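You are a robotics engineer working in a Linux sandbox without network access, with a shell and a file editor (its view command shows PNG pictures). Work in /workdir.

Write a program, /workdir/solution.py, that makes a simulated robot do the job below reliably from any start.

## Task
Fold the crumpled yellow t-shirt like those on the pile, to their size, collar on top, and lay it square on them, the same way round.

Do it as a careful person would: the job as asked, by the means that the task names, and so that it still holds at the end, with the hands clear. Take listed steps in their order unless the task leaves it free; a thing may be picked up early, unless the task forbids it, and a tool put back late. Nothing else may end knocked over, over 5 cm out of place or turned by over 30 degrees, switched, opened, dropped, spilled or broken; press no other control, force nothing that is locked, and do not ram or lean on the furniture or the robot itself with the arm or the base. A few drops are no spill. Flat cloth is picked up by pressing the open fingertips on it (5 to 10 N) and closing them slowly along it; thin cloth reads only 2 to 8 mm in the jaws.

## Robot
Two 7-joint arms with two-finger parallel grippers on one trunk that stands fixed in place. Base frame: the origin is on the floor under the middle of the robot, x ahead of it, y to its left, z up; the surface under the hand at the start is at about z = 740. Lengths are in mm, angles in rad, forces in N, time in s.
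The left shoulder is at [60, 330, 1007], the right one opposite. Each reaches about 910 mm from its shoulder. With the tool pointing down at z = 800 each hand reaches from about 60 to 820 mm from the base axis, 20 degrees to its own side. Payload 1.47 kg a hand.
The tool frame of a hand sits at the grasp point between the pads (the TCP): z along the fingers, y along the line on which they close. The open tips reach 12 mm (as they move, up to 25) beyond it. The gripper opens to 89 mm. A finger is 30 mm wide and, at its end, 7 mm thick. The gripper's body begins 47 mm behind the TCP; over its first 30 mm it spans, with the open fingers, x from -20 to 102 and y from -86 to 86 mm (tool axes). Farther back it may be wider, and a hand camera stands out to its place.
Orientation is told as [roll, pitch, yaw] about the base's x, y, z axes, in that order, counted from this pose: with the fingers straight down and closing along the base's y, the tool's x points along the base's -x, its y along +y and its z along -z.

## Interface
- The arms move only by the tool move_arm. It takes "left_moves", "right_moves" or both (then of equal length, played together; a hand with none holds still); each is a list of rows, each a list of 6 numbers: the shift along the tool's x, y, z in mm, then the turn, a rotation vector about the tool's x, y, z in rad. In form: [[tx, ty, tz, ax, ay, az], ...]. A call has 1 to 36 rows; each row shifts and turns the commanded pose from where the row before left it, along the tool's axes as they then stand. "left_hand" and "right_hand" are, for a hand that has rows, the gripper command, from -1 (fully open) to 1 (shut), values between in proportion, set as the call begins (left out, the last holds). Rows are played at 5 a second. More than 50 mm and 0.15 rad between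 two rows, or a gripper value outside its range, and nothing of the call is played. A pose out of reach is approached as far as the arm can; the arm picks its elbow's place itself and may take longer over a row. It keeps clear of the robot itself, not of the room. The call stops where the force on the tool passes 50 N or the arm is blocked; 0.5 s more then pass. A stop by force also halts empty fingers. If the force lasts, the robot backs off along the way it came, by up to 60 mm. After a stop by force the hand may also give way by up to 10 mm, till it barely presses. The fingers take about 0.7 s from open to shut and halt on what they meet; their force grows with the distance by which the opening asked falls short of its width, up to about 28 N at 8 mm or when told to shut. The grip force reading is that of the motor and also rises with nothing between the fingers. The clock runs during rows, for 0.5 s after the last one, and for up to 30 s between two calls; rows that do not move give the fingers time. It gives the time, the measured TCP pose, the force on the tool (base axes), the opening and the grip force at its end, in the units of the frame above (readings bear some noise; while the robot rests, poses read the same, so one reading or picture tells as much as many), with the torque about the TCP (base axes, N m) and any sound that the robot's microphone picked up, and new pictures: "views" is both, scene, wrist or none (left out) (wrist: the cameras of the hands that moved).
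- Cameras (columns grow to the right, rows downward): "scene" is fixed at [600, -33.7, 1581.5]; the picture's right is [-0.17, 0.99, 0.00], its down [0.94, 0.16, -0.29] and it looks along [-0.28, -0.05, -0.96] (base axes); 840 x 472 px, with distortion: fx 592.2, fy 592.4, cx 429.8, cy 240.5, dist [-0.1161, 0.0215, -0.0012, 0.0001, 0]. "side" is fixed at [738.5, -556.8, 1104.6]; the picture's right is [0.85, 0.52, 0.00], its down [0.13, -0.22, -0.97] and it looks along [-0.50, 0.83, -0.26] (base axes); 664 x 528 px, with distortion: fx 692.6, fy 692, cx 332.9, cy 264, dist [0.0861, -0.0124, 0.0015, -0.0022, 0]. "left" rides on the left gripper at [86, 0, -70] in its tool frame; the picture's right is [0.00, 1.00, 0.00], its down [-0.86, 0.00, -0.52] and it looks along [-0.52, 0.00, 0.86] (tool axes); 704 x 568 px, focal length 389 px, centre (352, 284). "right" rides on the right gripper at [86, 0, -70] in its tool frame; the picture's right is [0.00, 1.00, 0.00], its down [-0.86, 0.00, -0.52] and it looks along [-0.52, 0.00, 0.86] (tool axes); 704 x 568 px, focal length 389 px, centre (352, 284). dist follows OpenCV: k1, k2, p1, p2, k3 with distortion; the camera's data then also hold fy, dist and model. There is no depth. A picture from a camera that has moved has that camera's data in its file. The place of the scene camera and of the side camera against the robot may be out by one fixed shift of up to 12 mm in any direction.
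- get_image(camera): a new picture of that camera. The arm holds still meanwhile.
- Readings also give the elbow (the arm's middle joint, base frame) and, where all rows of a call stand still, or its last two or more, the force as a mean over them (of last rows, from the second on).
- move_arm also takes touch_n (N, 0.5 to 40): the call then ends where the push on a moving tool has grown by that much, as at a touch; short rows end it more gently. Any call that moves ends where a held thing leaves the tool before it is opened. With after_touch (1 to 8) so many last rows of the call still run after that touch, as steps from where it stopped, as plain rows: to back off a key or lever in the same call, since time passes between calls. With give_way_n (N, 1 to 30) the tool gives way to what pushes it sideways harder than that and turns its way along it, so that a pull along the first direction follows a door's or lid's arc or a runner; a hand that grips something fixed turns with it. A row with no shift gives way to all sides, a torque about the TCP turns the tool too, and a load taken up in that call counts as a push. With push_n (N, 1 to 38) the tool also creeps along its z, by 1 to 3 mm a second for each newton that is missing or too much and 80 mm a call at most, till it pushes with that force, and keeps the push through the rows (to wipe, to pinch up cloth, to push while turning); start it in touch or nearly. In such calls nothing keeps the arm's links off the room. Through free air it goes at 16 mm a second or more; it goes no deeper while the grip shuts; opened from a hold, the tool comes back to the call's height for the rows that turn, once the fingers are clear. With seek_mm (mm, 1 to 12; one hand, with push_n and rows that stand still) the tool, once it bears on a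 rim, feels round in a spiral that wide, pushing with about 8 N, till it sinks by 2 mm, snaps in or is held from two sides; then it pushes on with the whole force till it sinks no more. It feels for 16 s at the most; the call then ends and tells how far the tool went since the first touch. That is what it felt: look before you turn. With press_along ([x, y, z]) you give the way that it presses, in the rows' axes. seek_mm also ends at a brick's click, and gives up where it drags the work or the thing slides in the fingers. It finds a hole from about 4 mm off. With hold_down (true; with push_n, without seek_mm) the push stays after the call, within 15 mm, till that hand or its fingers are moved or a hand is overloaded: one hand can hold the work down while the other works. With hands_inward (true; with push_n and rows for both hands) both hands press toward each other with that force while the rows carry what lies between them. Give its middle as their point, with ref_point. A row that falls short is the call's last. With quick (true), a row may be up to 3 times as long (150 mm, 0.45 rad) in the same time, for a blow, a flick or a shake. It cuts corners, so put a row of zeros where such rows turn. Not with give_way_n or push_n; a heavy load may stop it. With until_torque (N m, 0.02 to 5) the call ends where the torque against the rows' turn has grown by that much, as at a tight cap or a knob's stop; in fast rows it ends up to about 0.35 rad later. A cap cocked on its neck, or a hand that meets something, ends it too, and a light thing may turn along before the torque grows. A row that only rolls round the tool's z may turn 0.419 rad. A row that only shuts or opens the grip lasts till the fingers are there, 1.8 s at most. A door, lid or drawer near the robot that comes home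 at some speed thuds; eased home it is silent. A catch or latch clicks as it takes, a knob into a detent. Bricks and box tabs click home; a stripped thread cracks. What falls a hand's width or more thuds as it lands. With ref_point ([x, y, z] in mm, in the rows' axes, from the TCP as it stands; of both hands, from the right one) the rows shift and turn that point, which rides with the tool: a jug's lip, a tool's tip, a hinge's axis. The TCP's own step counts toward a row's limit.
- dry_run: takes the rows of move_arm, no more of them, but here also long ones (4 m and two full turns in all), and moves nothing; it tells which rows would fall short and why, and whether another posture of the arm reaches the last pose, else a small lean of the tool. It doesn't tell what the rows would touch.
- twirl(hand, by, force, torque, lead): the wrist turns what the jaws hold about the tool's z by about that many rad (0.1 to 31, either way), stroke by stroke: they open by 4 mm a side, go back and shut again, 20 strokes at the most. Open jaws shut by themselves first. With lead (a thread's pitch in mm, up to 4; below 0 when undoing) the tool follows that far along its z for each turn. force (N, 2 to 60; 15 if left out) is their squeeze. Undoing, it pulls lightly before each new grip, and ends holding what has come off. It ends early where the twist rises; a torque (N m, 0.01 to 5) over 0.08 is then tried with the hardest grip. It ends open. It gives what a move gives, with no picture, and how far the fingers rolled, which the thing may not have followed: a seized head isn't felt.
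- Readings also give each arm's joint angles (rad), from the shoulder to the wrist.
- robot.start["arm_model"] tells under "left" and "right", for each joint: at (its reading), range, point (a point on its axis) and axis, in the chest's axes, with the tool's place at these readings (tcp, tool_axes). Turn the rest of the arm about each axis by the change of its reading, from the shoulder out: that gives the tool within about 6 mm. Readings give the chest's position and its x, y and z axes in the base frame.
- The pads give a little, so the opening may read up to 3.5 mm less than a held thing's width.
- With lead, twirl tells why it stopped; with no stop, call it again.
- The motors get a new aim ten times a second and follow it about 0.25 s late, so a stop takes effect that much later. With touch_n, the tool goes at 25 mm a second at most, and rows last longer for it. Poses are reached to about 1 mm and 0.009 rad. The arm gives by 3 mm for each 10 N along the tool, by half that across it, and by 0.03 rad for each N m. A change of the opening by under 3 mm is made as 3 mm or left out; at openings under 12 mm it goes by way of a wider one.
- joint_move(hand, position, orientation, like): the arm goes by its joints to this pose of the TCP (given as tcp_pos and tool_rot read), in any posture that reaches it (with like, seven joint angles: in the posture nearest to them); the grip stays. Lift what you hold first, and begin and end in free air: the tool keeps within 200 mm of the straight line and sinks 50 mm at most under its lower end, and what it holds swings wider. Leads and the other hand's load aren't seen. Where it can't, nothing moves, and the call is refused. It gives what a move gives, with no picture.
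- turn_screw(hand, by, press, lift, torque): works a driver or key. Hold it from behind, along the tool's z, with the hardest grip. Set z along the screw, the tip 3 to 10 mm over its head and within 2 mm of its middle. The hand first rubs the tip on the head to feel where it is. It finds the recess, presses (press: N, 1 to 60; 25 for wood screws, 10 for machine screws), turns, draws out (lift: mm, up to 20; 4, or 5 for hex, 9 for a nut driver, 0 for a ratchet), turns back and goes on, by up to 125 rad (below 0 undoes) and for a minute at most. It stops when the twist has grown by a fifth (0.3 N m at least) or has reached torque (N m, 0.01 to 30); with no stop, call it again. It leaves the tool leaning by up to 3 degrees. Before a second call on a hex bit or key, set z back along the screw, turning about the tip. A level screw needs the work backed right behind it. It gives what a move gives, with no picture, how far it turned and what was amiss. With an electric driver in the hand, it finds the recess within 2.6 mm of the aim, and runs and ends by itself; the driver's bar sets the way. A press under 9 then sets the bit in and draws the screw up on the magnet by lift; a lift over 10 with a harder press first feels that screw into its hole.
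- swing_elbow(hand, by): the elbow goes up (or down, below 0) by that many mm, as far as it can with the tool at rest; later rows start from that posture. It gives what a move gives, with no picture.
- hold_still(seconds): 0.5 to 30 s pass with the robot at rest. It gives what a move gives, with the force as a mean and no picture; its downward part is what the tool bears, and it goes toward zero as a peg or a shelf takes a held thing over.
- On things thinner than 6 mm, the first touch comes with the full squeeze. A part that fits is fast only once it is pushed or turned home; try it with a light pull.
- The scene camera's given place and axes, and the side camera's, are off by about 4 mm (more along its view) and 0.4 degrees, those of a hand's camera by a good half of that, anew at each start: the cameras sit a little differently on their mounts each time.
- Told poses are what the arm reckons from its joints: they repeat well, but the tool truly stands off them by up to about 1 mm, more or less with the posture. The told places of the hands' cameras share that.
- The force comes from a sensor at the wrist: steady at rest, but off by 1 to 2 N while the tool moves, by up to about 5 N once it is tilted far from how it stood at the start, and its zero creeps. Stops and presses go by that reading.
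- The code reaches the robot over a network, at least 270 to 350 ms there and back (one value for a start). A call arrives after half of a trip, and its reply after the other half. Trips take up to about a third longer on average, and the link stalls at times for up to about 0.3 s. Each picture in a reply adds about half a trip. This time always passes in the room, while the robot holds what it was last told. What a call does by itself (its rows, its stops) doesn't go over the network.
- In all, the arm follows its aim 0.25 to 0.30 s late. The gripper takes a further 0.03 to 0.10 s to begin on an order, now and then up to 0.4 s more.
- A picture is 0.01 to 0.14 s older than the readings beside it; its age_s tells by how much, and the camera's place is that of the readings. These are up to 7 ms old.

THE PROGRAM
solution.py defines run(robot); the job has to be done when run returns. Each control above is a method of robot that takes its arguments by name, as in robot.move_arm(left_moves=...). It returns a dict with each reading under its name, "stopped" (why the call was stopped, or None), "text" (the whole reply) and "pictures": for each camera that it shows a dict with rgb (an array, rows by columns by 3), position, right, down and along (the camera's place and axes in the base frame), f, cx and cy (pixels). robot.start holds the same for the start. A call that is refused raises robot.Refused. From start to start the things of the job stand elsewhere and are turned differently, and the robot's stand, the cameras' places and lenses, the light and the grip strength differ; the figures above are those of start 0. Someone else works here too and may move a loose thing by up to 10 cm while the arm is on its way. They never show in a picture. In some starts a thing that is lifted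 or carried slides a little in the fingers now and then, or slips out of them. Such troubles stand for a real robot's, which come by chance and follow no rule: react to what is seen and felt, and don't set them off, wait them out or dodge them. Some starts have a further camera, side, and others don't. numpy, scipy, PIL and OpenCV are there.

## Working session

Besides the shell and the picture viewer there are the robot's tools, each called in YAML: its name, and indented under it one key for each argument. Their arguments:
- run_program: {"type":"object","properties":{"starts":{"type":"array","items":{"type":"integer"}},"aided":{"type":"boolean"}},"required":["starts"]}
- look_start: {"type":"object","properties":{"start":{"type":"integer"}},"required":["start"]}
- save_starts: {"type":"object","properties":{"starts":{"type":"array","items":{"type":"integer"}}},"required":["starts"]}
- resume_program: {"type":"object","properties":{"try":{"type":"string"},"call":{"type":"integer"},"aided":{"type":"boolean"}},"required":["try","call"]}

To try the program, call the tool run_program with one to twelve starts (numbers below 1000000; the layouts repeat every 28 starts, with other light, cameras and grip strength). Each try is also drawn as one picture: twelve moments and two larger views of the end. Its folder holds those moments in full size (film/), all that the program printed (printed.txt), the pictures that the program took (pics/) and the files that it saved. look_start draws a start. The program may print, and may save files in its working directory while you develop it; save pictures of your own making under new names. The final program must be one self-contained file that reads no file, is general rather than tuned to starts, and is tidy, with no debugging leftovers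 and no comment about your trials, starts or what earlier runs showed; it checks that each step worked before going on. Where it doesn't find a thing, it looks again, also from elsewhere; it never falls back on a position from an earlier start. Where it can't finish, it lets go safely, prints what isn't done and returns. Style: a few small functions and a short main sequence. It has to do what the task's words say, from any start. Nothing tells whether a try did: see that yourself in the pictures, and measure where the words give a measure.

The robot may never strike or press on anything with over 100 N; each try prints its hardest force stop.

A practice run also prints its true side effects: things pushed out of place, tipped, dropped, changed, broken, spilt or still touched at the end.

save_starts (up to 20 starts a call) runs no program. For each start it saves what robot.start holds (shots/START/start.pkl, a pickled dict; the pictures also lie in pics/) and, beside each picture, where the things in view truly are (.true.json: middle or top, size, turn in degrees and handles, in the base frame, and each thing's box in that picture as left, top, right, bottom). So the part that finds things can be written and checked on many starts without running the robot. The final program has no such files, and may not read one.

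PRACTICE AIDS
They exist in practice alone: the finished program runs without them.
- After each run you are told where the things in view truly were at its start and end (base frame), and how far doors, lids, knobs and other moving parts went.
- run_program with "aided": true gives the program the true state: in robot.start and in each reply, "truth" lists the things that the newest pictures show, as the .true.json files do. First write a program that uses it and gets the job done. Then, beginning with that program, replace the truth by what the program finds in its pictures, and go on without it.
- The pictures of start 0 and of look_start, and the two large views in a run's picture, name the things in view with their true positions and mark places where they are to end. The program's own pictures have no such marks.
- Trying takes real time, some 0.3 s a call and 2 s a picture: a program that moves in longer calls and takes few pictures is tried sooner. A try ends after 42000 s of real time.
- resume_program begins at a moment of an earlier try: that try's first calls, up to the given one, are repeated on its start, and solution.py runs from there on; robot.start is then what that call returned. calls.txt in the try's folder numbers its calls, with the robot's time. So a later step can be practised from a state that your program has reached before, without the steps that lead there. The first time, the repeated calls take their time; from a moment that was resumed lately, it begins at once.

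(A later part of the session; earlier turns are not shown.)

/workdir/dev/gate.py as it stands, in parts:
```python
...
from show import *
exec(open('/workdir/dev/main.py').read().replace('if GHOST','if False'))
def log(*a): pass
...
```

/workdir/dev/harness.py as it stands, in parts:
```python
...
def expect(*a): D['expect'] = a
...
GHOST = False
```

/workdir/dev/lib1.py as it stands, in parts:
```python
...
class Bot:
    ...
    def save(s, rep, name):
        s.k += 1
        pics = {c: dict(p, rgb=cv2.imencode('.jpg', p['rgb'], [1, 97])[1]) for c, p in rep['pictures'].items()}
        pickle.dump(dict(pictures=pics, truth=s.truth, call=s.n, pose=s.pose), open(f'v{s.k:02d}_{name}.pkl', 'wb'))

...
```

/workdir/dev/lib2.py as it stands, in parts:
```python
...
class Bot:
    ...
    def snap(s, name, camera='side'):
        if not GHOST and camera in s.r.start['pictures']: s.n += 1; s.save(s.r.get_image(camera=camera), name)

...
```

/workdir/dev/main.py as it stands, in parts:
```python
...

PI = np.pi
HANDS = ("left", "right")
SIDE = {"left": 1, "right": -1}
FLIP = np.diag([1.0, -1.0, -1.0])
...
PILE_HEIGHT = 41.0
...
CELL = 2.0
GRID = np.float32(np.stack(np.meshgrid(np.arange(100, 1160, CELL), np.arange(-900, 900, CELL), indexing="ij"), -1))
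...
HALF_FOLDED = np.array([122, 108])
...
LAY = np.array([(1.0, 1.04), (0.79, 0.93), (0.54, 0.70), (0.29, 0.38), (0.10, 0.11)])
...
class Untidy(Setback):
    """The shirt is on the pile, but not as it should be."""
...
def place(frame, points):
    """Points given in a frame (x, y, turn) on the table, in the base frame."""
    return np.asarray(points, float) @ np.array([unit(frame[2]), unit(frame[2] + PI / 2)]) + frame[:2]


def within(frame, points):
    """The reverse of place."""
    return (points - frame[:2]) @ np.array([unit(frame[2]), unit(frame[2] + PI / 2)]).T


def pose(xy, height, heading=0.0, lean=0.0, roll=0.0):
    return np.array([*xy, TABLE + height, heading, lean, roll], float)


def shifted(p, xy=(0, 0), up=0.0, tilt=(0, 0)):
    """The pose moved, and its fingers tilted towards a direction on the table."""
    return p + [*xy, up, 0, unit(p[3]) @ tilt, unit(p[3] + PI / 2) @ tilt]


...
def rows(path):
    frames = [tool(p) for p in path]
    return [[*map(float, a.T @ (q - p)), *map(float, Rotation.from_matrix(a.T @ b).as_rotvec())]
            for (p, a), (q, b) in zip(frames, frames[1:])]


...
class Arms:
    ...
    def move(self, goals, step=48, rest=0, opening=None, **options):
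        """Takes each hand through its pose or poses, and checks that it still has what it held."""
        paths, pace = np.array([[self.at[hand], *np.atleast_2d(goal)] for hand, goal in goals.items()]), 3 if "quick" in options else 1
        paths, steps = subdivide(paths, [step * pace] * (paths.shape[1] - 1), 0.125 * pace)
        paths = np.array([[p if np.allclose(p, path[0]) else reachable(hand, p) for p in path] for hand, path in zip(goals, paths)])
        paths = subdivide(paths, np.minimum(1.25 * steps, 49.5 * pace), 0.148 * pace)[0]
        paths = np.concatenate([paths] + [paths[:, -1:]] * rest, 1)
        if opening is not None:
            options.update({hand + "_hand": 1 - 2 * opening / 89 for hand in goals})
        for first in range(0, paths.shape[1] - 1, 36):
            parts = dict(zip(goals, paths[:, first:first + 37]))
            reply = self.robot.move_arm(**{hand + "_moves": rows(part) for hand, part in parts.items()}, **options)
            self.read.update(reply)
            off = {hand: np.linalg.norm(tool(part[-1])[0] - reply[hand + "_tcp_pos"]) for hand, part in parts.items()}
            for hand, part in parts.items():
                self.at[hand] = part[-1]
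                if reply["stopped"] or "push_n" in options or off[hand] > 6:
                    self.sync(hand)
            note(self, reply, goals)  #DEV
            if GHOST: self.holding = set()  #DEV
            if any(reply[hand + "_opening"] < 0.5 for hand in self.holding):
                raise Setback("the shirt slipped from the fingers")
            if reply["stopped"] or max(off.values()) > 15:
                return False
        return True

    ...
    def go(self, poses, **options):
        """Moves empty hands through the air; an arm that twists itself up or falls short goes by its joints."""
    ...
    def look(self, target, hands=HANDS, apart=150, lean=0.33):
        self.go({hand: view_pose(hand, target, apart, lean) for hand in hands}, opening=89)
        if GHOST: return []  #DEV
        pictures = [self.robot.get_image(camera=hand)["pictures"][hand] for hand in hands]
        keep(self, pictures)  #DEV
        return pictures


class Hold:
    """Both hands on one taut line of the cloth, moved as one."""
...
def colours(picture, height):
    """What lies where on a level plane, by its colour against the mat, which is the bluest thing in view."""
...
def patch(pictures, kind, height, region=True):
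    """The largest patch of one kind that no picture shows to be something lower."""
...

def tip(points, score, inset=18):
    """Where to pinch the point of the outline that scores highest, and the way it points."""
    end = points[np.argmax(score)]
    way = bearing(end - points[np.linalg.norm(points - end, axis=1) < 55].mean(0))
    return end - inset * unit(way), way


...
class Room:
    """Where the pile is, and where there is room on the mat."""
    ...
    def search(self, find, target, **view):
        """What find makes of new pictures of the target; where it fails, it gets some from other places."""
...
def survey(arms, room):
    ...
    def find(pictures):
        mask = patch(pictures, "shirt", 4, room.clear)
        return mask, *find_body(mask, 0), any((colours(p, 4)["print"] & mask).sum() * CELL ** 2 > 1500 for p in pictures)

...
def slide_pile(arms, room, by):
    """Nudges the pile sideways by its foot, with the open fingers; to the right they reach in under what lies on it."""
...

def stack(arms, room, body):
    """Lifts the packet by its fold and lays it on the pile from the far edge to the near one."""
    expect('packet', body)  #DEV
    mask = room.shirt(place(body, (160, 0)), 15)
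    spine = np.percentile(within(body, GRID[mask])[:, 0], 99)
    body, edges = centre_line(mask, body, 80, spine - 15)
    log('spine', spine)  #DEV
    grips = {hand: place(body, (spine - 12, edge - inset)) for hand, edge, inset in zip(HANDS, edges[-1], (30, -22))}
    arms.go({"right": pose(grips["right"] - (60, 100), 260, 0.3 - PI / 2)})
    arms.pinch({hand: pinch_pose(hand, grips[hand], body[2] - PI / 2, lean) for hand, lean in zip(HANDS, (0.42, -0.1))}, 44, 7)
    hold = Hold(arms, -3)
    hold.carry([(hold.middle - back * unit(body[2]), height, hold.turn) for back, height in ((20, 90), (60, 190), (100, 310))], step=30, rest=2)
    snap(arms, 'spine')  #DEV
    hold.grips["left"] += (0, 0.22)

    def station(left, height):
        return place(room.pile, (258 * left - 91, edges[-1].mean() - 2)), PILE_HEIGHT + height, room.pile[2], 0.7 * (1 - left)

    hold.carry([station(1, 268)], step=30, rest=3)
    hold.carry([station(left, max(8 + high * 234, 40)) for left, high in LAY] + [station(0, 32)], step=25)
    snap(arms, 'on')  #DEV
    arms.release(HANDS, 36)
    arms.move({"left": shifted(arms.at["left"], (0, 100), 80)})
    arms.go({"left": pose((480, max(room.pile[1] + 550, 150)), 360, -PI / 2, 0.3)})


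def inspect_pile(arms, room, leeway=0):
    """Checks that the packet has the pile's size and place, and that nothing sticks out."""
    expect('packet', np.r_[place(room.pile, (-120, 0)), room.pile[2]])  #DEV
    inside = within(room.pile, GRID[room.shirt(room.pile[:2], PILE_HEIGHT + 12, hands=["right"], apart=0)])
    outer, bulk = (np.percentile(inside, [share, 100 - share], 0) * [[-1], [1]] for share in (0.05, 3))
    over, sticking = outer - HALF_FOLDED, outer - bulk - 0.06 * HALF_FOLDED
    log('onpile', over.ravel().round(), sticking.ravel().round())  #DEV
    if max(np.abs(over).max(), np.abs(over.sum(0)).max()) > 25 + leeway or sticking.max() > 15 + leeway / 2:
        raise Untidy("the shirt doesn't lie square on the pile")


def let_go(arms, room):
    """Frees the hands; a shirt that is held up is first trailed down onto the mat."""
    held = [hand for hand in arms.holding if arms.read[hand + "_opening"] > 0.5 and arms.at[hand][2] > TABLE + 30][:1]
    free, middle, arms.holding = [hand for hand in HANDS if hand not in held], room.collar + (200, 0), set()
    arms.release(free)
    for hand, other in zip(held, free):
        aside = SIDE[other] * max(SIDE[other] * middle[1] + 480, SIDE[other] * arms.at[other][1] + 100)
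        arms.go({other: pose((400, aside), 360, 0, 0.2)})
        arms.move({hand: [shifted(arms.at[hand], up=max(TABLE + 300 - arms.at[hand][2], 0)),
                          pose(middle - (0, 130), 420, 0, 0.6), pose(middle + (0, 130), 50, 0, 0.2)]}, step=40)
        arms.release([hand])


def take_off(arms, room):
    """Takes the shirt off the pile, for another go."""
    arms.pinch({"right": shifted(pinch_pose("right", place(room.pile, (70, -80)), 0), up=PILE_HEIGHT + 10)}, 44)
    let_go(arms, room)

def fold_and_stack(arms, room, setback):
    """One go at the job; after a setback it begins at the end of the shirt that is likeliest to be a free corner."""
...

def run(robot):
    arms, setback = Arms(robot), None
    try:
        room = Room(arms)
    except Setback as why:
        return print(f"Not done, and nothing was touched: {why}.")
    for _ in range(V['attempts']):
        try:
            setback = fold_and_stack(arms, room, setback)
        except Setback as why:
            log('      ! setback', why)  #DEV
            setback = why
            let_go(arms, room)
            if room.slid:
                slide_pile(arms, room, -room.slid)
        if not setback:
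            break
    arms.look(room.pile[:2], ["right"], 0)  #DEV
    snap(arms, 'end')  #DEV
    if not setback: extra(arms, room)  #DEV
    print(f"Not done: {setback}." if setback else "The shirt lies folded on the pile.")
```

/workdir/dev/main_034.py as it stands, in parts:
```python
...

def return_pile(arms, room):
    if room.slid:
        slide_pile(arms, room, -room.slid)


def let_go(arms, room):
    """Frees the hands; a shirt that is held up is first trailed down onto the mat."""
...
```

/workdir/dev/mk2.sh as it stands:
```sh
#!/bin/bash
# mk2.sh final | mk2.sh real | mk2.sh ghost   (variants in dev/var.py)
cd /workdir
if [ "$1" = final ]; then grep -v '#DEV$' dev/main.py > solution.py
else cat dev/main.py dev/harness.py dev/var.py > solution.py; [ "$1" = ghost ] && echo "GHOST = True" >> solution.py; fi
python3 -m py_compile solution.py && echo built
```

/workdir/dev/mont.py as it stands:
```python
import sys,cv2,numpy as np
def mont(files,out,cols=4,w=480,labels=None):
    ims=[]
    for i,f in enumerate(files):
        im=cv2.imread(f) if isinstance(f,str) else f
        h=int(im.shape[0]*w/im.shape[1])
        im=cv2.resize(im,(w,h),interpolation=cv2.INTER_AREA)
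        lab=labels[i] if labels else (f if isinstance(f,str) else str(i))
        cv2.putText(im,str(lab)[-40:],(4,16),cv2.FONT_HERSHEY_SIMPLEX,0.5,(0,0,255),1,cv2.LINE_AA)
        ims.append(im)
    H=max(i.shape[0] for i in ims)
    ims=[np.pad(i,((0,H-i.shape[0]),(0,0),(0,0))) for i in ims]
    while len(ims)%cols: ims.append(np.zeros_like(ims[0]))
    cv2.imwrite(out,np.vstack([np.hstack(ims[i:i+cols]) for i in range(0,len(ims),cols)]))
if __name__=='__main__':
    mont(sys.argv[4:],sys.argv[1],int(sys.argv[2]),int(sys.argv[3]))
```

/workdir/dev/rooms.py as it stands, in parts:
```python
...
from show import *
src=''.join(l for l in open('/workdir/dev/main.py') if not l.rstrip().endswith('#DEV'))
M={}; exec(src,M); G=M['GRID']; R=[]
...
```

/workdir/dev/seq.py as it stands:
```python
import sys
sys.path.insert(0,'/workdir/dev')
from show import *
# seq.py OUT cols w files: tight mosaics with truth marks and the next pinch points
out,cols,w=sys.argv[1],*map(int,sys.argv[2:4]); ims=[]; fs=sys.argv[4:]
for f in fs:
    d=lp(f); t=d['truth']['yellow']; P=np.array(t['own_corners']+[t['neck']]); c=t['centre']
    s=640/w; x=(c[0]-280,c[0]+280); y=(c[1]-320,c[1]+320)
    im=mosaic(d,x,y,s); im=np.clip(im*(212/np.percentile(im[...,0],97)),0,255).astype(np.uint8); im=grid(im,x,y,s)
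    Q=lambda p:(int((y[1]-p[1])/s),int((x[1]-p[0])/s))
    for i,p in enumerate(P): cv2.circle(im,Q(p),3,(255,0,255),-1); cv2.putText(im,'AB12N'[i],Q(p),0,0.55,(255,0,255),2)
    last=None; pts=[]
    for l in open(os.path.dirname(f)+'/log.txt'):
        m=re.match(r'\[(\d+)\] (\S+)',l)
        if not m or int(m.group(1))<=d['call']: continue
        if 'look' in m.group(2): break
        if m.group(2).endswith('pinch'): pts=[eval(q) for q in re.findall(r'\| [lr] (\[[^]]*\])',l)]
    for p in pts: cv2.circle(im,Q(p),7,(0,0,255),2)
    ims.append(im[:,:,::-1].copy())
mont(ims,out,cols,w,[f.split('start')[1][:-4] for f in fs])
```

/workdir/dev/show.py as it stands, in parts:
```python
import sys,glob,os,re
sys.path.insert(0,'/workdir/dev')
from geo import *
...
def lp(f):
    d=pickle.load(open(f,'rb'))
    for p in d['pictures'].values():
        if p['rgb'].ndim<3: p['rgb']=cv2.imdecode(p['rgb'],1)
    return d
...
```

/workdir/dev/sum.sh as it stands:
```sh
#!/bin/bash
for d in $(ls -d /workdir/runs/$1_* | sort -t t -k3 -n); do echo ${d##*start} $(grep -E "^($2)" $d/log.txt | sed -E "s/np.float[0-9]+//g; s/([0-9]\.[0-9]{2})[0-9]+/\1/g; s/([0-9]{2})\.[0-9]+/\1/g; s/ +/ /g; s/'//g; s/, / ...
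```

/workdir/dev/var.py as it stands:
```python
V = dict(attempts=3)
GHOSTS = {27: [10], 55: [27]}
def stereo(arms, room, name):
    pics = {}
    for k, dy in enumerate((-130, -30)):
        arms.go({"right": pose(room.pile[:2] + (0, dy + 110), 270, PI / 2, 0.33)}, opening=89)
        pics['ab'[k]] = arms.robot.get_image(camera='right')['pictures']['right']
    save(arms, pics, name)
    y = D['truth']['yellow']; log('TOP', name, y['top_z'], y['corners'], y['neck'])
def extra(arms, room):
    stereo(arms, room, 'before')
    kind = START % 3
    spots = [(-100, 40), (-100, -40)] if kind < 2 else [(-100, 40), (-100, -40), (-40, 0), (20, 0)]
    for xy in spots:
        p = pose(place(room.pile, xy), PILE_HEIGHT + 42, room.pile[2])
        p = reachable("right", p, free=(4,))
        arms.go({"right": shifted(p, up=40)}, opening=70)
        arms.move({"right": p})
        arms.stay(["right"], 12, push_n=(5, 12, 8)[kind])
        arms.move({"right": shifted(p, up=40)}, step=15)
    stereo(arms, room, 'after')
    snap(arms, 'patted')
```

View /tmp/a.png

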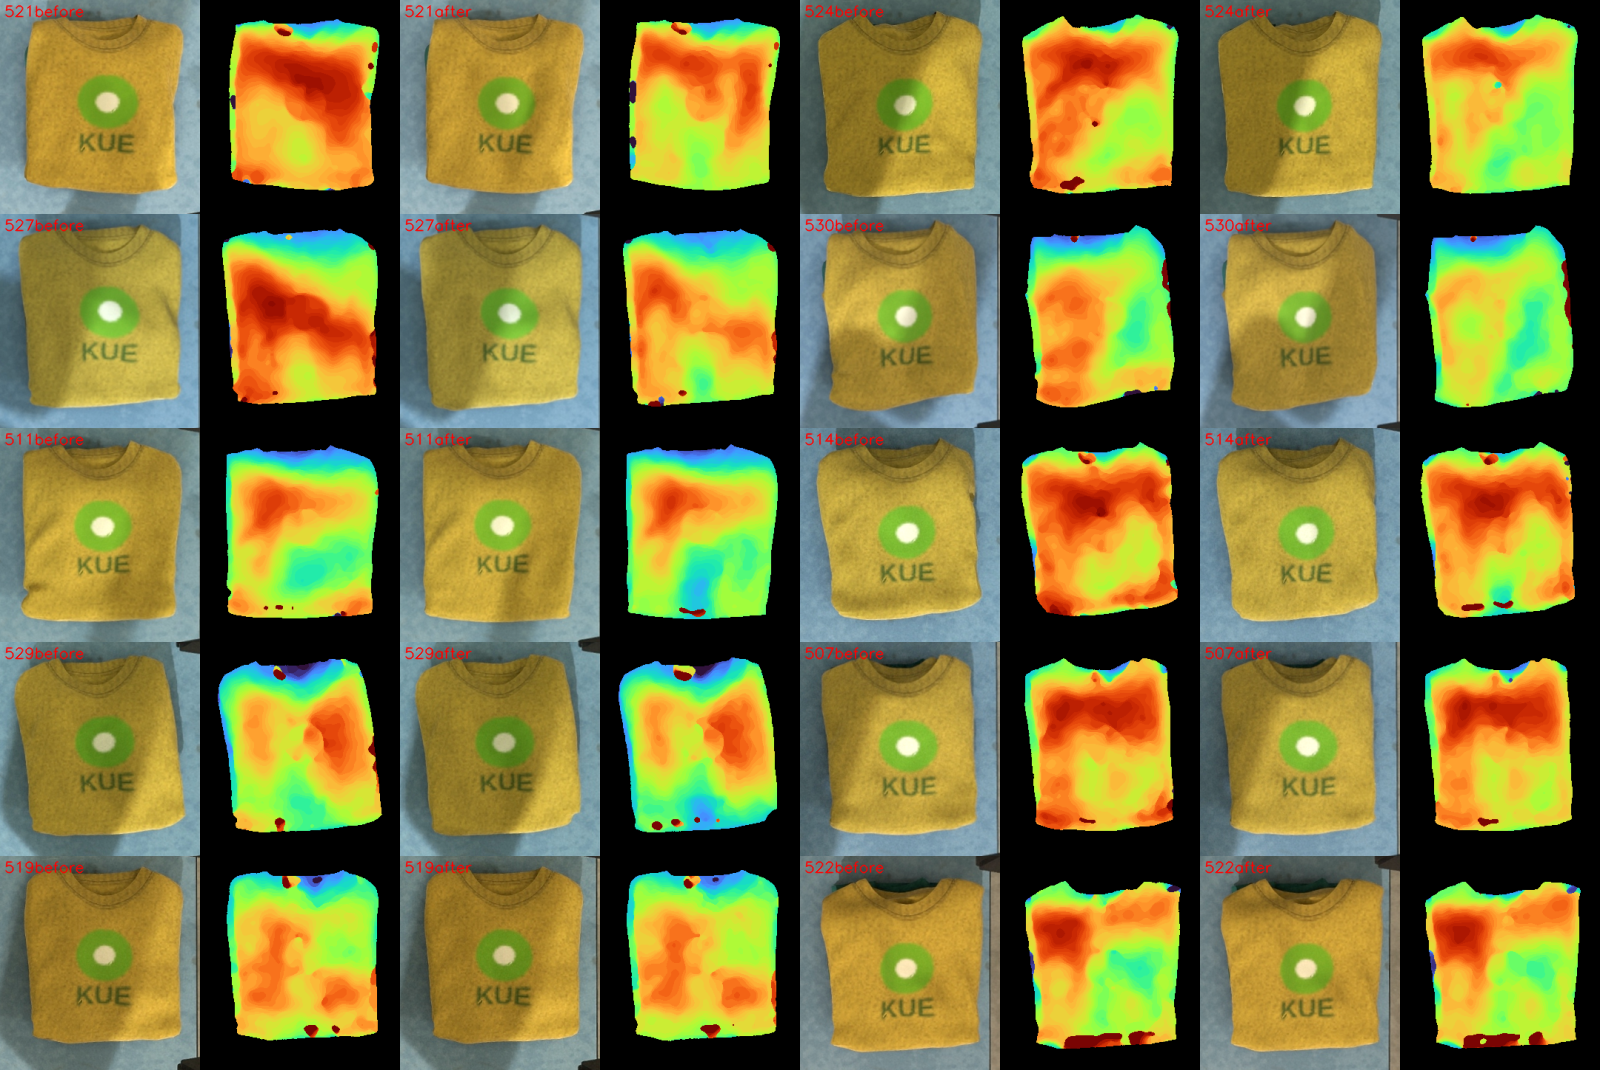

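```bash
cd /workdir; for s in 521 524 527 530 511 514 529 507; do echo $s $(grep -E '\] extra t' runs/036_start$s/log.txt | awk 'NR%3==2' | sed -E 's/.*\| r \[[0-9]+, -?[0-9]+, ([0-9]+)\].*F\[[^,]*, [^,]*, ([^]]*)\].*/\1:\2N/'); done; dev/sum.sh 036 '^(fold|lag|spine)' 200; python3 dev/seq.py /tmp/q.png 3 520 $(ls runs/036_start530/v*.pkl | grep -E 'take_ends|survey' | tail -n +2)
```

```text
521 786:2.8N 785:1.8N 788:2.4N 789:3.2N
524 784:3.2N 783:4.5N 785:4.8N 786:5.3N
527 784:3.4N 783:4.0N 786:3.9N 788:5.1N
530 786:1.7N 785:2.5N 787:3.8N 788:4.2N
511 780:8.1N 781:11.3N
514 781:12.2N 779:10.3N
529 780:10.4N 780:8.9N
507 798:0.2N 797:-0.5N
507 fold 178 {left:((457),148),right:((464),-148)} lag 7.27 spine 241
511 fold 143 {left:((452),148),right:((445),-148)} lag 7.68 spine 250
514 fold 157 {left:((451),148),right:((447),-148)} lag 25 spine 244
519 fold 133 {left:((451),148),right:((451),-148)} lag 24 spine 244
521 fold 137 {left:((452),148),right:((440),-148)} lag 14 spine 244
522 fold 145 {left:((454),148),right:((435),-148)} lag 24 spine 240
524 fold 132 {left:((450),148),right:((445),-148)} lag 15 spine 242
527 fold 152 {left:((450),148),right:((442),-148)} lag 25 spine 248
528 fold 120 {left:((451),148),right:((445),-148)} lag 9.59 spine 243
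529 fold 140 {left:((451),148),right:((431),-148)} lag 3.95 spine 244
530 fold 159 {left:((453),148),right:((444),-148)} fold 100 {left:((455),148),right:((462),-148)} fold 125 {left:((450),148),right:((450),-148)} lag 24 spine 245
531 fold 136 {left:((454),148),right:((447),-148)} lag 30 spine 251
```

View /tmp/q.png

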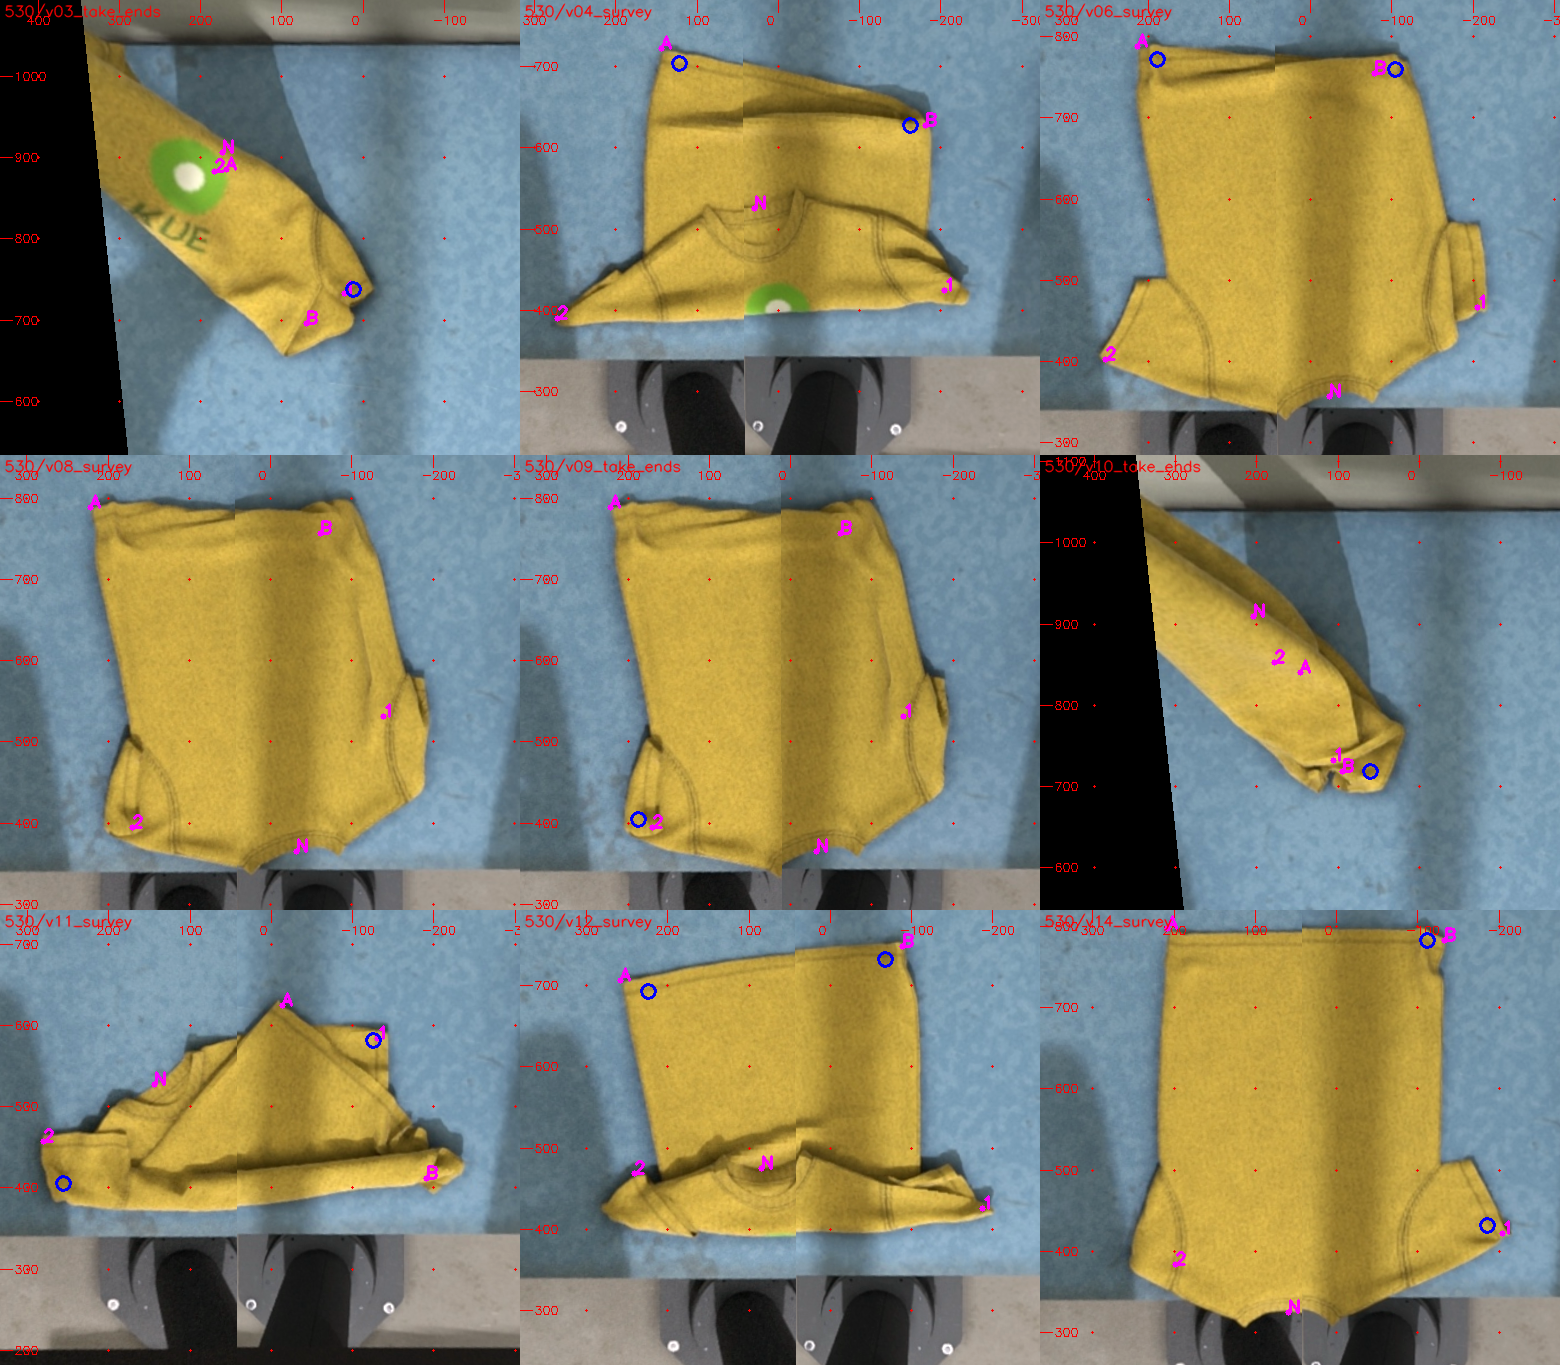

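```bash
cd /workdir; grep -A1 -E '\] extra' runs/036_*/log.txt | grep '  !' | head; cat > /tmp/t.py <<'E'
import sys,glob
sys.path.insert(0,'/workdir/dev')
from show import *
exec(open('/workdir/dev/main.py').read().replace('if GHOST','if False'))
def log(*a): pass
R=[]
for f in sorted(glob.glob('runs/0[23]*/v*inspect_pile.pkl')):
    d=lp(f); pics=list(d['pictures'].values()); c=np.array(d['truth']['yellow']['centre'][:2])
    v=colours(pics[-1],PILE_HEIGHT+12); near=np.linalg.norm(GRID-c,axis=-1)<210
    R.append((f[5:17],(v['pile']&near).sum()*4,(v['print']&near).sum()*4))
print(len(R)); print(sorted(R,key=lambda r:-r[1])[:12]); print(sorted(R,key=lambda r:r[2])[:12]); print(np.median([r[1:] for r in R],0))
E
python3 /tmp/t.py | sed 's/np.int64//g'
```

```text
runs/036_start511/log.txt-      ! stopped in row 4 (right hand): the held thing left the tool; the commanded pose is now the measured one
runs/036_start511/log.txt-      ! stopped in row 4 (right hand): the held thing left the tool; the commanded pose is now the measured one
runs/036_start514/log.txt-      ! stopped in row 4 (right hand): the held thing left the tool; the commanded pose is now the measured one
runs/036_start529/log.txt-      ! stopped in row 4 (right hand): the held thing left the tool; the commanded pose is now the measured one
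runs/036_start529/log.txt-      ! stopped in row 4 (right hand): the held thing left the tool; the commanded pose is now the measured one
106
[('031_start382', (23556), (1580)), ('023_start14/', (3132), (3604)), ('025_start14/', (2432), (3416)), ('027_start285', (1852), (3324)), ('036_start522', (1524), (4236)), ('030_start361', (1436), (3672)), ('028_start315', (1376), (3828)), ('036_start522', (1052), (3300)), ('025_start5/v', (940), (3296)), ('033_start384', (772), (3448)), ('030_start352', (672), (3408)), ('030_start350', (632), (3436))]
[('031_start382', (23556), (1580)), ('028_start321', (0), (3176)), ('025_start12/', (408), (3188)), ('025_start10/', (0), (3204)), ('033_start461', (28), (3208)), ('033_start452', (0), (3232)), ('027_start299', (0), (3240)), ('023_start12/', (0), (3244)), ('023_start2/v', (64), (3260)), ('030_start362', (0), (3264)), ('034_start481', (84), (3264)), ('034_start485', (592), (3264))]
[  20. 3434.]
```

```bash
cd /workdir; python3 - <<'E'
s=open('dev/main.py').read()
def rep(a,b):
    global s
    assert s.count(a)==1,a
    s=s.replace(a,b)
rep('''            reply = self.robot.move_arm(**{hand + "_moves": rows(part) for hand, part in parts.items()}, **options)
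''','''            try:
                reply = self.robot.move_arm(**{hand + "_moves": rows(part) for hand, part in parts.items()}, **options)
            except self.robot.Refused:
                log('      ! move refused')  #DEV
                return False
''')
rep('''def tip(points, score, inset=18):''','''def showing(pictures, kind, height, region):
    """The area of one kind that shows in the region."""
    if GHOST: return 3000 * (height > 10)  #DEV
    return max((colours(picture, height)[kind] & region).sum() * CELL ** 2 for picture in pictures)


def tip(points, score, inset=18):''')
rep('''any((colours(p, 4)["print"] & mask).sum() * CELL ** 2 > 1500 for p in pictures)''','''showing(pictures, "print", 4, mask) > 1500''')
rep('''(258 * left - 91, edges[-1].mean() - 2)''','''(258 * left - 89, edges[-1].mean())''')
rep('''max(8 + high * 234, 40)) for left, high in LAY]''','''max(8 + high * drop, 40)) for left, high in LAY]''')
rep('''    hold = Hold(arms, -3)
''','''    hold, drop = Hold(arms, -3), (spine + 2 * HALF_FOLDED[0]) / 2 - 10
''')
a=s.index('def inspect_pile'); b=s.index('def let_go')
s=s[:a]+'''def inspect_pile(arms, room, leeway=0):
    """Checks that the packet covers the pile, front up, and has its size, and that nothing sticks out."""
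    def find(pictures):
        height, around = PILE_HEIGHT + 12, np.linalg.norm(GRID - room.pile[:2], axis=-1) < 210
        return patch(pictures, "shirt", height, room.clear), *(showing(pictures, kind, height, around) for kind in ("print", "pile"))

    expect('packet', np.r_[place(room.pile, (-120, 0)), room.pile[2]])  #DEV
    mask, printed, bare = room.search(find, room.pile[:2], hands=["right"], apart=0)
    outer, bulk = (np.percentile(within(room.pile, GRID[mask]), [share, 100 - share], 0) * [[-1], [1]] for share in (0.05, 3))
    over, sticking = outer - HALF_FOLDED, outer - bulk - 0.06 * HALF_FOLDED
    log('onpile', over.ravel().round(), sticking.ravel().round(), printed, bare)  #DEV
    if np.abs(over).max() > 25 + leeway or bare > 6000:
        raise Untidy("the shirt doesn't lie square on the pile")
    if np.abs(over.sum(0)).max() > 25 + leeway / 3 or sticking.max() > 15 + leeway / 3 or printed < 2000:
        raise Untidy("the shirt isn't folded like those on the pile")


def pat(arms, room):
    """Presses the packet flat with the fingertips, where the sleeves and the fold make it thick."""
    spots = [pose(place(room.pile, (along, side * across)), PILE_HEIGHT + 5, room.pile[2])
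             for along, across in ((-95, 38), (-45, 22), (5, 22), (55, 22)) for side in (1, -1)]
    arms.go({"right": shifted(spots[0], up=120)}, opening=70)
    for p in spots:
        arms.move({"right": [shifted(p, up=55), p]}, step=20, rest=1)
        arms.move({"right": shifted(p, up=55)}, step=20)


'''+s[b:]
rep('''    stack(arms, room, body)
    inspect_pile(arms, room)
    if room.slid:
        slide_pile(arms, room, -room.slid)
        inspect_pile(arms, room, 15)
''','''    stack(arms, room, body)
    inspect_pile(arms, room)
    pat(arms, room)
    return_pile(arms, room)
    inspect_pile(arms, room, leeway=15)
''')
rep('''def stack(arms, room, body):''','''def return_pile(arms, room):
    if room.slid:
        slide_pile(arms, room, -room.slid)


def stack(arms, room, body):''')
a=s.index('def run(robot)')
s=s[:a]+'''def run(robot):
    arms, setback = Arms(robot), None
    try:
        room = Room(arms)
    except Setback as why:
        print(f"Not done, and nothing was touched: {why}.")
        return
    for _ in range(ATTEMPTS):
        try:
            fold_and_stack(arms, room, setback)
            finish(arms, room)  #DEV
            print("The shirt lies folded on the pile.")
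            return
        except Setback as why:
            log('      ! setback', why)  #DEV
            setback = why
            let_go(arms, room)
            return_pile(arms, room)
    print(f"Not done: {setback}.")
'''
rep('''PI = np.pi
''','''PI = np.pi
ATTEMPTS = 7
''')
open('dev/main.py','w').write(s)
v=open('dev/var.py').read()
v=v[:v.index('def extra')]+'''def finish(arms, room):
    if GHOST: return
    save(arms, arms.robot.get_image(camera='right')['pictures'], 'final')
    snap(arms, 'end')
    stereo(arms, room, 'after')
ATTEMPTS = 3
'''
open('dev/var.py','w').write(v)
E
dev/mk2.sh ghost
```

```text
built
```

run_program:
  starts: [27,55]
  aided: true

```text
start 27: the program ran to its end; ended at 302 s after 113 calls; force stops 0; side effects: none; picture: runs/037_start27/film.png
truly, at the start (base frame, mm): yellow t-shirt middle [645.0, 217.0, 766.0], its own corners (two of the hem, then the upper outer ends) [[591.0, 192.0, 746.0], [616.0, 240.0, 742.0], [656.0, 184.0, 741.0], [638.0, 363.0, 747.0]], the middle of its top edge [684.0, 257.0, 742.0], 21% lying open; folded teal t-shirt middle [641.0, -288.0, 771.0], turned -89.0 degrees
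truly, at the end (base frame, mm): yellow t-shirt middle [645.0, 217.0, 766.0], its own corners (two of the hem, then the upper outer ends) [[591.0, 192.0, 746.0], [616.0, 240.0, 742.0], [656.0, 184.0, 741.0], [638.0, 363.0, 747.0]], the middle of its top edge [684.0, 257.0, 742.0], 21% lying open
The shirt lies folded on the pile.

start 55: the program ran to its end; ended at 280 s after 101 calls; force stops 0; side effects: none; picture: runs/037_start55/film.png
truly, at the start (base frame, mm): yellow t-shirt middle [645.0, 217.0, 766.0], its own corners (two of the hem, then the upper outer ends) [[591.0, 192.0, 746.0], [616.0, 240.0, 742.0], [656.0, 184.0, 741.0], [638.0, 363.0, 747.0]], the middle of its top edge [684.0, 257.0, 742.0], 21% lying open; folded teal t-shirt middle [641.0, -288.0, 771.0], turned -89.0 degrees; folded grey t-shirt middle [639.0, -296.0, 750.0], turned -91.0 degrees
truly, at the end (base frame, mm): yellow t-shirt middle [645.0, 217.0, 766.0], its own corners (two of the hem, then the upper outer ends) [[591.0, 192.0, 746.0], [616.0, 240.0, 742.0], [656.0, 184.0, 741.0], [638.0, 363.0, 747.0]], the middle of its top edge [684.0, 257.0, 742.0], 21% lying open
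The shirt lies folded on the pile.
```

```bash
cd /workdir; grep -hE '^ +!' runs/037_*/log.txt | cut -c1-160 | sort | uniq -c; dev/mk2.sh final; cp dev/main.py dev/main_038.py; grep -nE 'GHOST|DEV|log\(|expect|snap|V\[|truth' solution.py; wc solution.py; python3 -c "
import random; random.seed(5)
L=list(range(28)); random.shuffle(L)
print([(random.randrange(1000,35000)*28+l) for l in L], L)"
```

```text
built
291:    r, g, b = np.moveaxis(np.log(np.float32(rgb) + 6), -1, 0)
  746  4858 36348 solution.py
[320856, 160016, 282645, 844258, 260494, 270657, 31275, 37769, 412340, 423405, 332358, 333486, 558867, 603558, 392973, 403763, 361345, 389257, 731199, 576282, 67564, 690776, 789368, 332550, 295355, 512115, 147512, 636963] [4, 24, 13, 2, 10, 9, 27, 25, 12, 17, 26, 6, 15, 18, 21, 3, 5, 1, 7, 14, 0, 16, 20, 22, 11, 23, 8, 19]
```

run_program:
  starts: [320856,160016,282645,844258,260494,270657,31275,37769,412340,423405,332358,333486]
  aided: false

```text
start 320856: the program ran to its end; ended at 362 s after 150 calls; force stops 0; side effects: none; picture: runs/038_start320856/film.png
truly, at the start (base frame, mm): yellow t-shirt middle [522.0, -3.0, 766.0], its own corners (two of the hem, then the upper outer ends) [[470.0, -31.0, 746.0], [492.0, 18.0, 742.0], [535.0, -35.0, 741.0], [507.0, 143.0, 747.0]], the middle of its top edge [559.0, 40.0, 742.0], 20% lying open; folded teal t-shirt middle [541.0, -488.0, 771.0], turned -89.0 degrees
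truly, at the end (base frame, mm): yellow t-shirt middle [541.0, -500.0, 796.0], its own corners (two of the hem, then the upper outer ends) [[632.0, -477.0, 784.0], [647.0, -553.0, 792.0], [608.0, -554.0, 798.0], [579.0, -484.0, 793.0]], the middle of its top edge [654.0, -501.0, 783.0], 25% lying open; folded teal t-shirt middle [553.0, -497.0, 771.0], turned -87.0 degrees
The shirt lies folded on the pile.

start 160016: the program ran to its end; ended at 309 s after 126 calls; force stops 0; side effects: none; picture: runs/038_start160016/film.png
truly, at the start (base frame, mm): yellow t-shirt middle [508.0, 65.0, 766.0], its own corners (two of the hem, then the upper outer ends) [[448.0, 66.0, 746.0], [492.0, 98.0, 742.0], [503.0, 30.0, 741.0], [566.0, 199.0, 747.0]], the middle of its top edge [560.0, 83.0, 742.0], 20% lying open; folded teal t-shirt middle [441.0, -388.0, 771.0], turned -89.0 degrees; folded grey t-shirt middle [439.0, -396.0, 750.0], turned -91.0 degrees
truly, at the end (base frame, mm): yellow t-shirt middle [440.0, -386.0, 793.0], its own corners (two of the hem, then the upper outer ends) [[559.0, -343.0, 783.0], [528.0, -407.0, 789.0], [483.0, -385.0, 795.0], [469.0, -405.0, 792.0]], the middle of its top edge [563.0, -382.0, 780.0], 28% lying open
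The shirt lies folded on the pile.

start 282645: the program ran to its end; ended at 342 s after 146 calls; force stops 0; side effects: none; picture: runs/038_start282645/film.png
truly, at the start (base frame, mm): yellow t-shirt middle [581.0, -29.0, 766.0], its own corners (two of the hem, then the upper outer ends) [[523.0, -45.0, 746.0], [555.0, -2.0, 742.0], [587.0, -63.0, 741.0], [596.0, 117.0, 747.0]], the middle of its top edge [625.0, 5.0, 742.0], 20% lying open
truly, at the end (base frame, mm): yellow t-shirt middle [596.0, -439.0, 795.0], its own corners (two of the hem, then the upper outer ends) [[668.0, -388.0, 789.0], [700.0, -479.0, 785.0], [672.0, -486.0, 797.0], [646.0, -410.0, 788.0]], the middle of its top edge [725.0, -440.0, 775.0], 27% lying open; folded teal t-shirt middle [599.0, -440.0, 771.0], turned -87.0 degrees
The shirt lies folded on the pile.

start 844258: the program ran to its end; ended at 676 s after 259 calls; force stops 0; side effects: none; picture: runs/038_start844258/film.png
truly, at the start (base frame, mm): yellow t-shirt middle [632.0, 141.0, 766.0], its own corners (two of the hem, then the upper outer ends) [[574.0, 125.0, 746.0], [606.0, 168.0, 742.0], [638.0, 107.0, 741.0], [648.0, 287.0, 747.0]], the middle of its top edge [676.0, 175.0, 742.0], 21% lying open; folded teal t-shirt middle [541.0, -338.0, 771.0], turned -89.0 degrees; folded grey t-shirt middle [539.0, -346.0, 750.0], turned -91.0 degrees
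truly, at the end (base frame, mm): yellow t-shirt middle [528.0, -335.0, 793.0], its own corners (two of the hem, then the upper outer ends) [[644.0, -293.0, 788.0], [639.0, -385.0, 790.0], [566.0, -416.0, 793.0], [576.0, -330.0, 789.0]], the middle of its top edge [650.0, -360.0, 784.0], 27% lying open
The shirt lies folded on the pile.

start 260494: the program ran to its end; ended at 363 s after 150 calls; force stops 0; side effects: none; picture: runs/038_start260494/film.png
truly, at the start (base frame, mm): yellow t-shirt middle [554.0, -242.0, 766.0], its own corners (two of the hem, then the upper outer ends) [[500.0, -268.0, 746.0], [524.0, -219.0, 742.0], [565.0, -275.0, 741.0], [545.0, -96.0, 747.0]], the middle of its top edge [592.0, -201.0, 742.0], 20% lying open; folded teal t-shirt middle [491.0, -638.0, 771.0], turned -89.0 degrees; folded grey t-shirt middle [489.0, -646.0, 750.0], turned -91.0 degrees
truly, at the end (base frame, mm): yellow t-shirt middle [495.0, -639.0, 795.0], its own corners (two of the hem, then the upper outer ends) [[623.0, -586.0, 788.0], [588.0, -702.0, 785.0], [545.0, -674.0, 798.0], [558.0, -636.0, 789.0]], the middle of its top edge [611.0, -627.0, 784.0], 26% lying open; folded teal t-shirt middle [507.0, -634.0, 771.0], turned -86.0 degrees
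The shirt lies folded on the pile.

start 270657: the program ran to its end; ended at 344 s after 144 calls; force stops 0; side effects: none; picture: runs/038_start270657/film.png
truly, at the start (base frame, mm): yellow t-shirt middle [428.0, -56.0, 766.0], its own corners (two of the hem, then the upper outer ends) [[374.0, -81.0, 746.0], [398.0, -33.0, 742.0], [439.0, -89.0, 741.0], [420.0, 90.0, 747.0]], the middle of its top edge [466.0, -16.0, 742.0], 20% lying open; folded teal t-shirt middle [441.0, -488.0, 771.0], turned -89.0 degrees; folded grey t-shirt middle [439.0, -496.0, 750.0], turned -91.0 degrees
truly, at the end (base frame, mm): yellow t-shirt middle [437.0, -489.0, 793.0], its own corners (two of the hem, then the upper outer ends) [[544.0, -448.0, 786.0], [542.0, -547.0, 786.0], [489.0, -447.0, 796.0], [468.0, -492.0, 786.0]], the middle of its top edge [567.0, -487.0, 781.0], 27% lying open
The shirt lies folded on the pile.

start 31275: the program ran to its end; ended at 389 s after 162 calls; force stops 0; side effects: none; picture: runs/038_start31275/film.png
truly, at the start (base frame, mm): yellow t-shirt middle [645.0, 217.0, 766.0], its own corners (two of the hem, then the upper outer ends) [[591.0, 192.0, 746.0], [615.0, 240.0, 742.0], [656.0, 184.0, 741.0], [638.0, 363.0, 747.0]], the middle of its top edge [684.0, 257.0, 742.0], 21% lying open; folded teal t-shirt middle [641.0, -288.0, 771.0], turned -89.0 degrees; folded grey t-shirt middle [639.0, -296.0, 750.0], turned -91.0 degrees
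truly, at the end (base frame, mm): yellow t-shirt middle [633.0, -280.0, 795.0], its own corners (two of the hem, then the upper outer ends) [[719.0, -196.0, 786.0], [726.0, -329.0, 784.0], [692.0, -299.0, 797.0], [675.0, -271.0, 798.0]], the middle of its top edge [765.0, -274.0, 783.0], 29% lying open; folded teal t-shirt middle [645.0, -284.0, 771.0], turned -87.0 degrees
The shirt lies folded on the pile.

start 37769: the program ran to its end; ended at 346 s after 148 calls; force stops 0; side effects: none; picture: runs/038_start37769/film.png
truly, at the start (base frame, mm): yellow t-shirt middle [473.0, -4.0, 766.0], its own corners (two of the hem, then the upper outer ends) [[413.0, -3.0, 746.0], [456.0, 29.0, 742.0], [469.0, -39.0, 741.0], [530.0, 130.0, 747.0]], the middle of its top edge [525.0, 15.0, 742.0], 20% lying open; folded teal t-shirt middle [491.0, -438.0, 771.0], turned -89.0 degrees; folded grey t-shirt middle [489.0, -446.0, 750.0], turned -91.0 degrees
truly, at the end (base frame, mm): yellow t-shirt middle [494.0, -436.0, 794.0], its own corners (two of the hem, then the upper outer ends) [[597.0, -376.0, 787.0], [584.0, -472.0, 787.0], [548.0, -469.0, 790.0], [564.0, -399.0, 790.0]], the middle of its top edge [620.0, -436.0, 772.0], 28% lying open
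The shirt lies folded on the pile.

start 412340: the program ran to its end; ended at 306 s after 121 calls; force stops 0; side effects: none; picture: runs/038_start412340/film.png
truly, at the start (base frame, mm): yellow t-shirt middle [484.0, 50.0, 766.0], its own corners (two of the hem, then the upper outer ends) [[433.0, 19.0, 746.0], [452.0, 69.0, 742.0], [499.0, 18.0, 741.0], [461.0, 194.0, 747.0]], the middle of its top edge [518.0, 94.0, 742.0], 20% lying open; folded teal t-shirt middle [441.0, -338.0, 771.0], turned -89.0 degrees; folded grey t-shirt middle [439.0, -346.0, 750.0], turned -91.0 degrees
truly, at the end (base frame, mm): yellow t-shirt middle [437.0, -337.0, 794.0], its own corners (two of the hem, then the upper outer ends) [[552.0, -287.0, 789.0], [536.0, -364.0, 784.0], [459.0, -351.0, 799.0], [471.0, -342.0, 786.0]], the middle of its top edge [554.0, -347.0, 783.0], 27% lying open
The shirt lies folded on the pile.

start 423405: the program ran to its end; ended at 302 s after 121 calls; force stops 0; side effects: none; picture: runs/038_start423405/film.png
truly, at the start (base frame, mm): yellow t-shirt middle [553.0, 94.0, 766.0], its own corners (two of the hem, then the upper outer ends) [[509.0, 54.0, 746.0], [518.0, 107.0, 742.0], [574.0, 66.0, 741.0], [503.0, 231.0, 747.0]], the middle of its top edge [578.0, 144.0, 742.0], 20% lying open; folded teal t-shirt middle [441.0, -388.0, 771.0], turned -89.0 degrees; folded grey t-shirt middle [439.0, -396.0, 750.0], turned -91.0 degrees
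truly, at the end (base frame, mm): yellow t-shirt middle [434.0, -385.0, 794.0], its own corners (two of the hem, then the upper outer ends) [[531.0, -349.0, 795.0], [552.0, -432.0, 786.0], [478.0, -362.0, 802.0], [461.0, -380.0, 787.0]], the middle of its top edge [553.0, -397.0, 783.0], 27% lying open
The shirt lies folded on the pile.

start 332358: the program ran to its end; ended at 422 s after 166 calls; force stops 0; side effects: none; picture: runs/038_start332358/film.png
truly, at the start (base frame, mm): yellow t-shirt middle [594.0, -13.0, 766.0], its own corners (two of the hem, then the upper outer ends) [[535.0, -14.0, 746.0], [577.0, 19.0, 742.0], [591.0, -48.0, 741.0], [647.0, 123.0, 747.0]], the middle of its top edge [646.0, 8.0, 742.0], 20% lying open; folded teal t-shirt middle [591.0, -438.0, 771.0], turned -89.0 degrees; folded grey t-shirt middle [589.0, -446.0, 750.0], turned -91.0 degrees
truly, at the end (base frame, mm): yellow t-shirt middle [601.0, -440.0, 793.0], its own corners (two of the hem, then the upper outer ends) [[712.0, -398.0, 787.0], [700.0, -467.0, 788.0], [654.0, -456.0, 799.0], [667.0, -429.0, 798.0]], the middle of its top edge [722.0, -448.0, 783.0], 28% lying open; folded teal t-shirt middle [604.0, -439.0, 771.0], turned -86.0 degrees
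The shirt lies folded on the pile.

start 333486: the program ran to its end; ended at 313 s after 124 calls; force stops 0; side effects: none; picture: runs/038_start333486/film.png
truly, at the start (base frame, mm): yellow t-shirt middle [533.0, 54.0, 766.0], its own corners (two of the hem, then the upper outer ends) [[479.0, 29.0, 746.0], [504.0, 77.0, 742.0], [544.0, 21.0, 741.0], [526.0, 200.0, 747.0]], the middle of its top edge [572.0, 94.0, 742.0], 21% lying open; folded teal t-shirt middle [541.0, -338.0, 771.0], turned -89.0 degrees
truly, at the end (base frame, mm): yellow t-shirt middle [536.0, -332.0, 793.0], its own corners (two of the hem, then the upper outer ends) [[633.0, -313.0, 789.0], [638.0, -379.0, 788.0], [589.0, -317.0, 792.0], [590.0, -304.0, 793.0]], the middle of its top edge [661.0, -335.0, 782.0], 28% lying open
The shirt lies folded on the pile.
```

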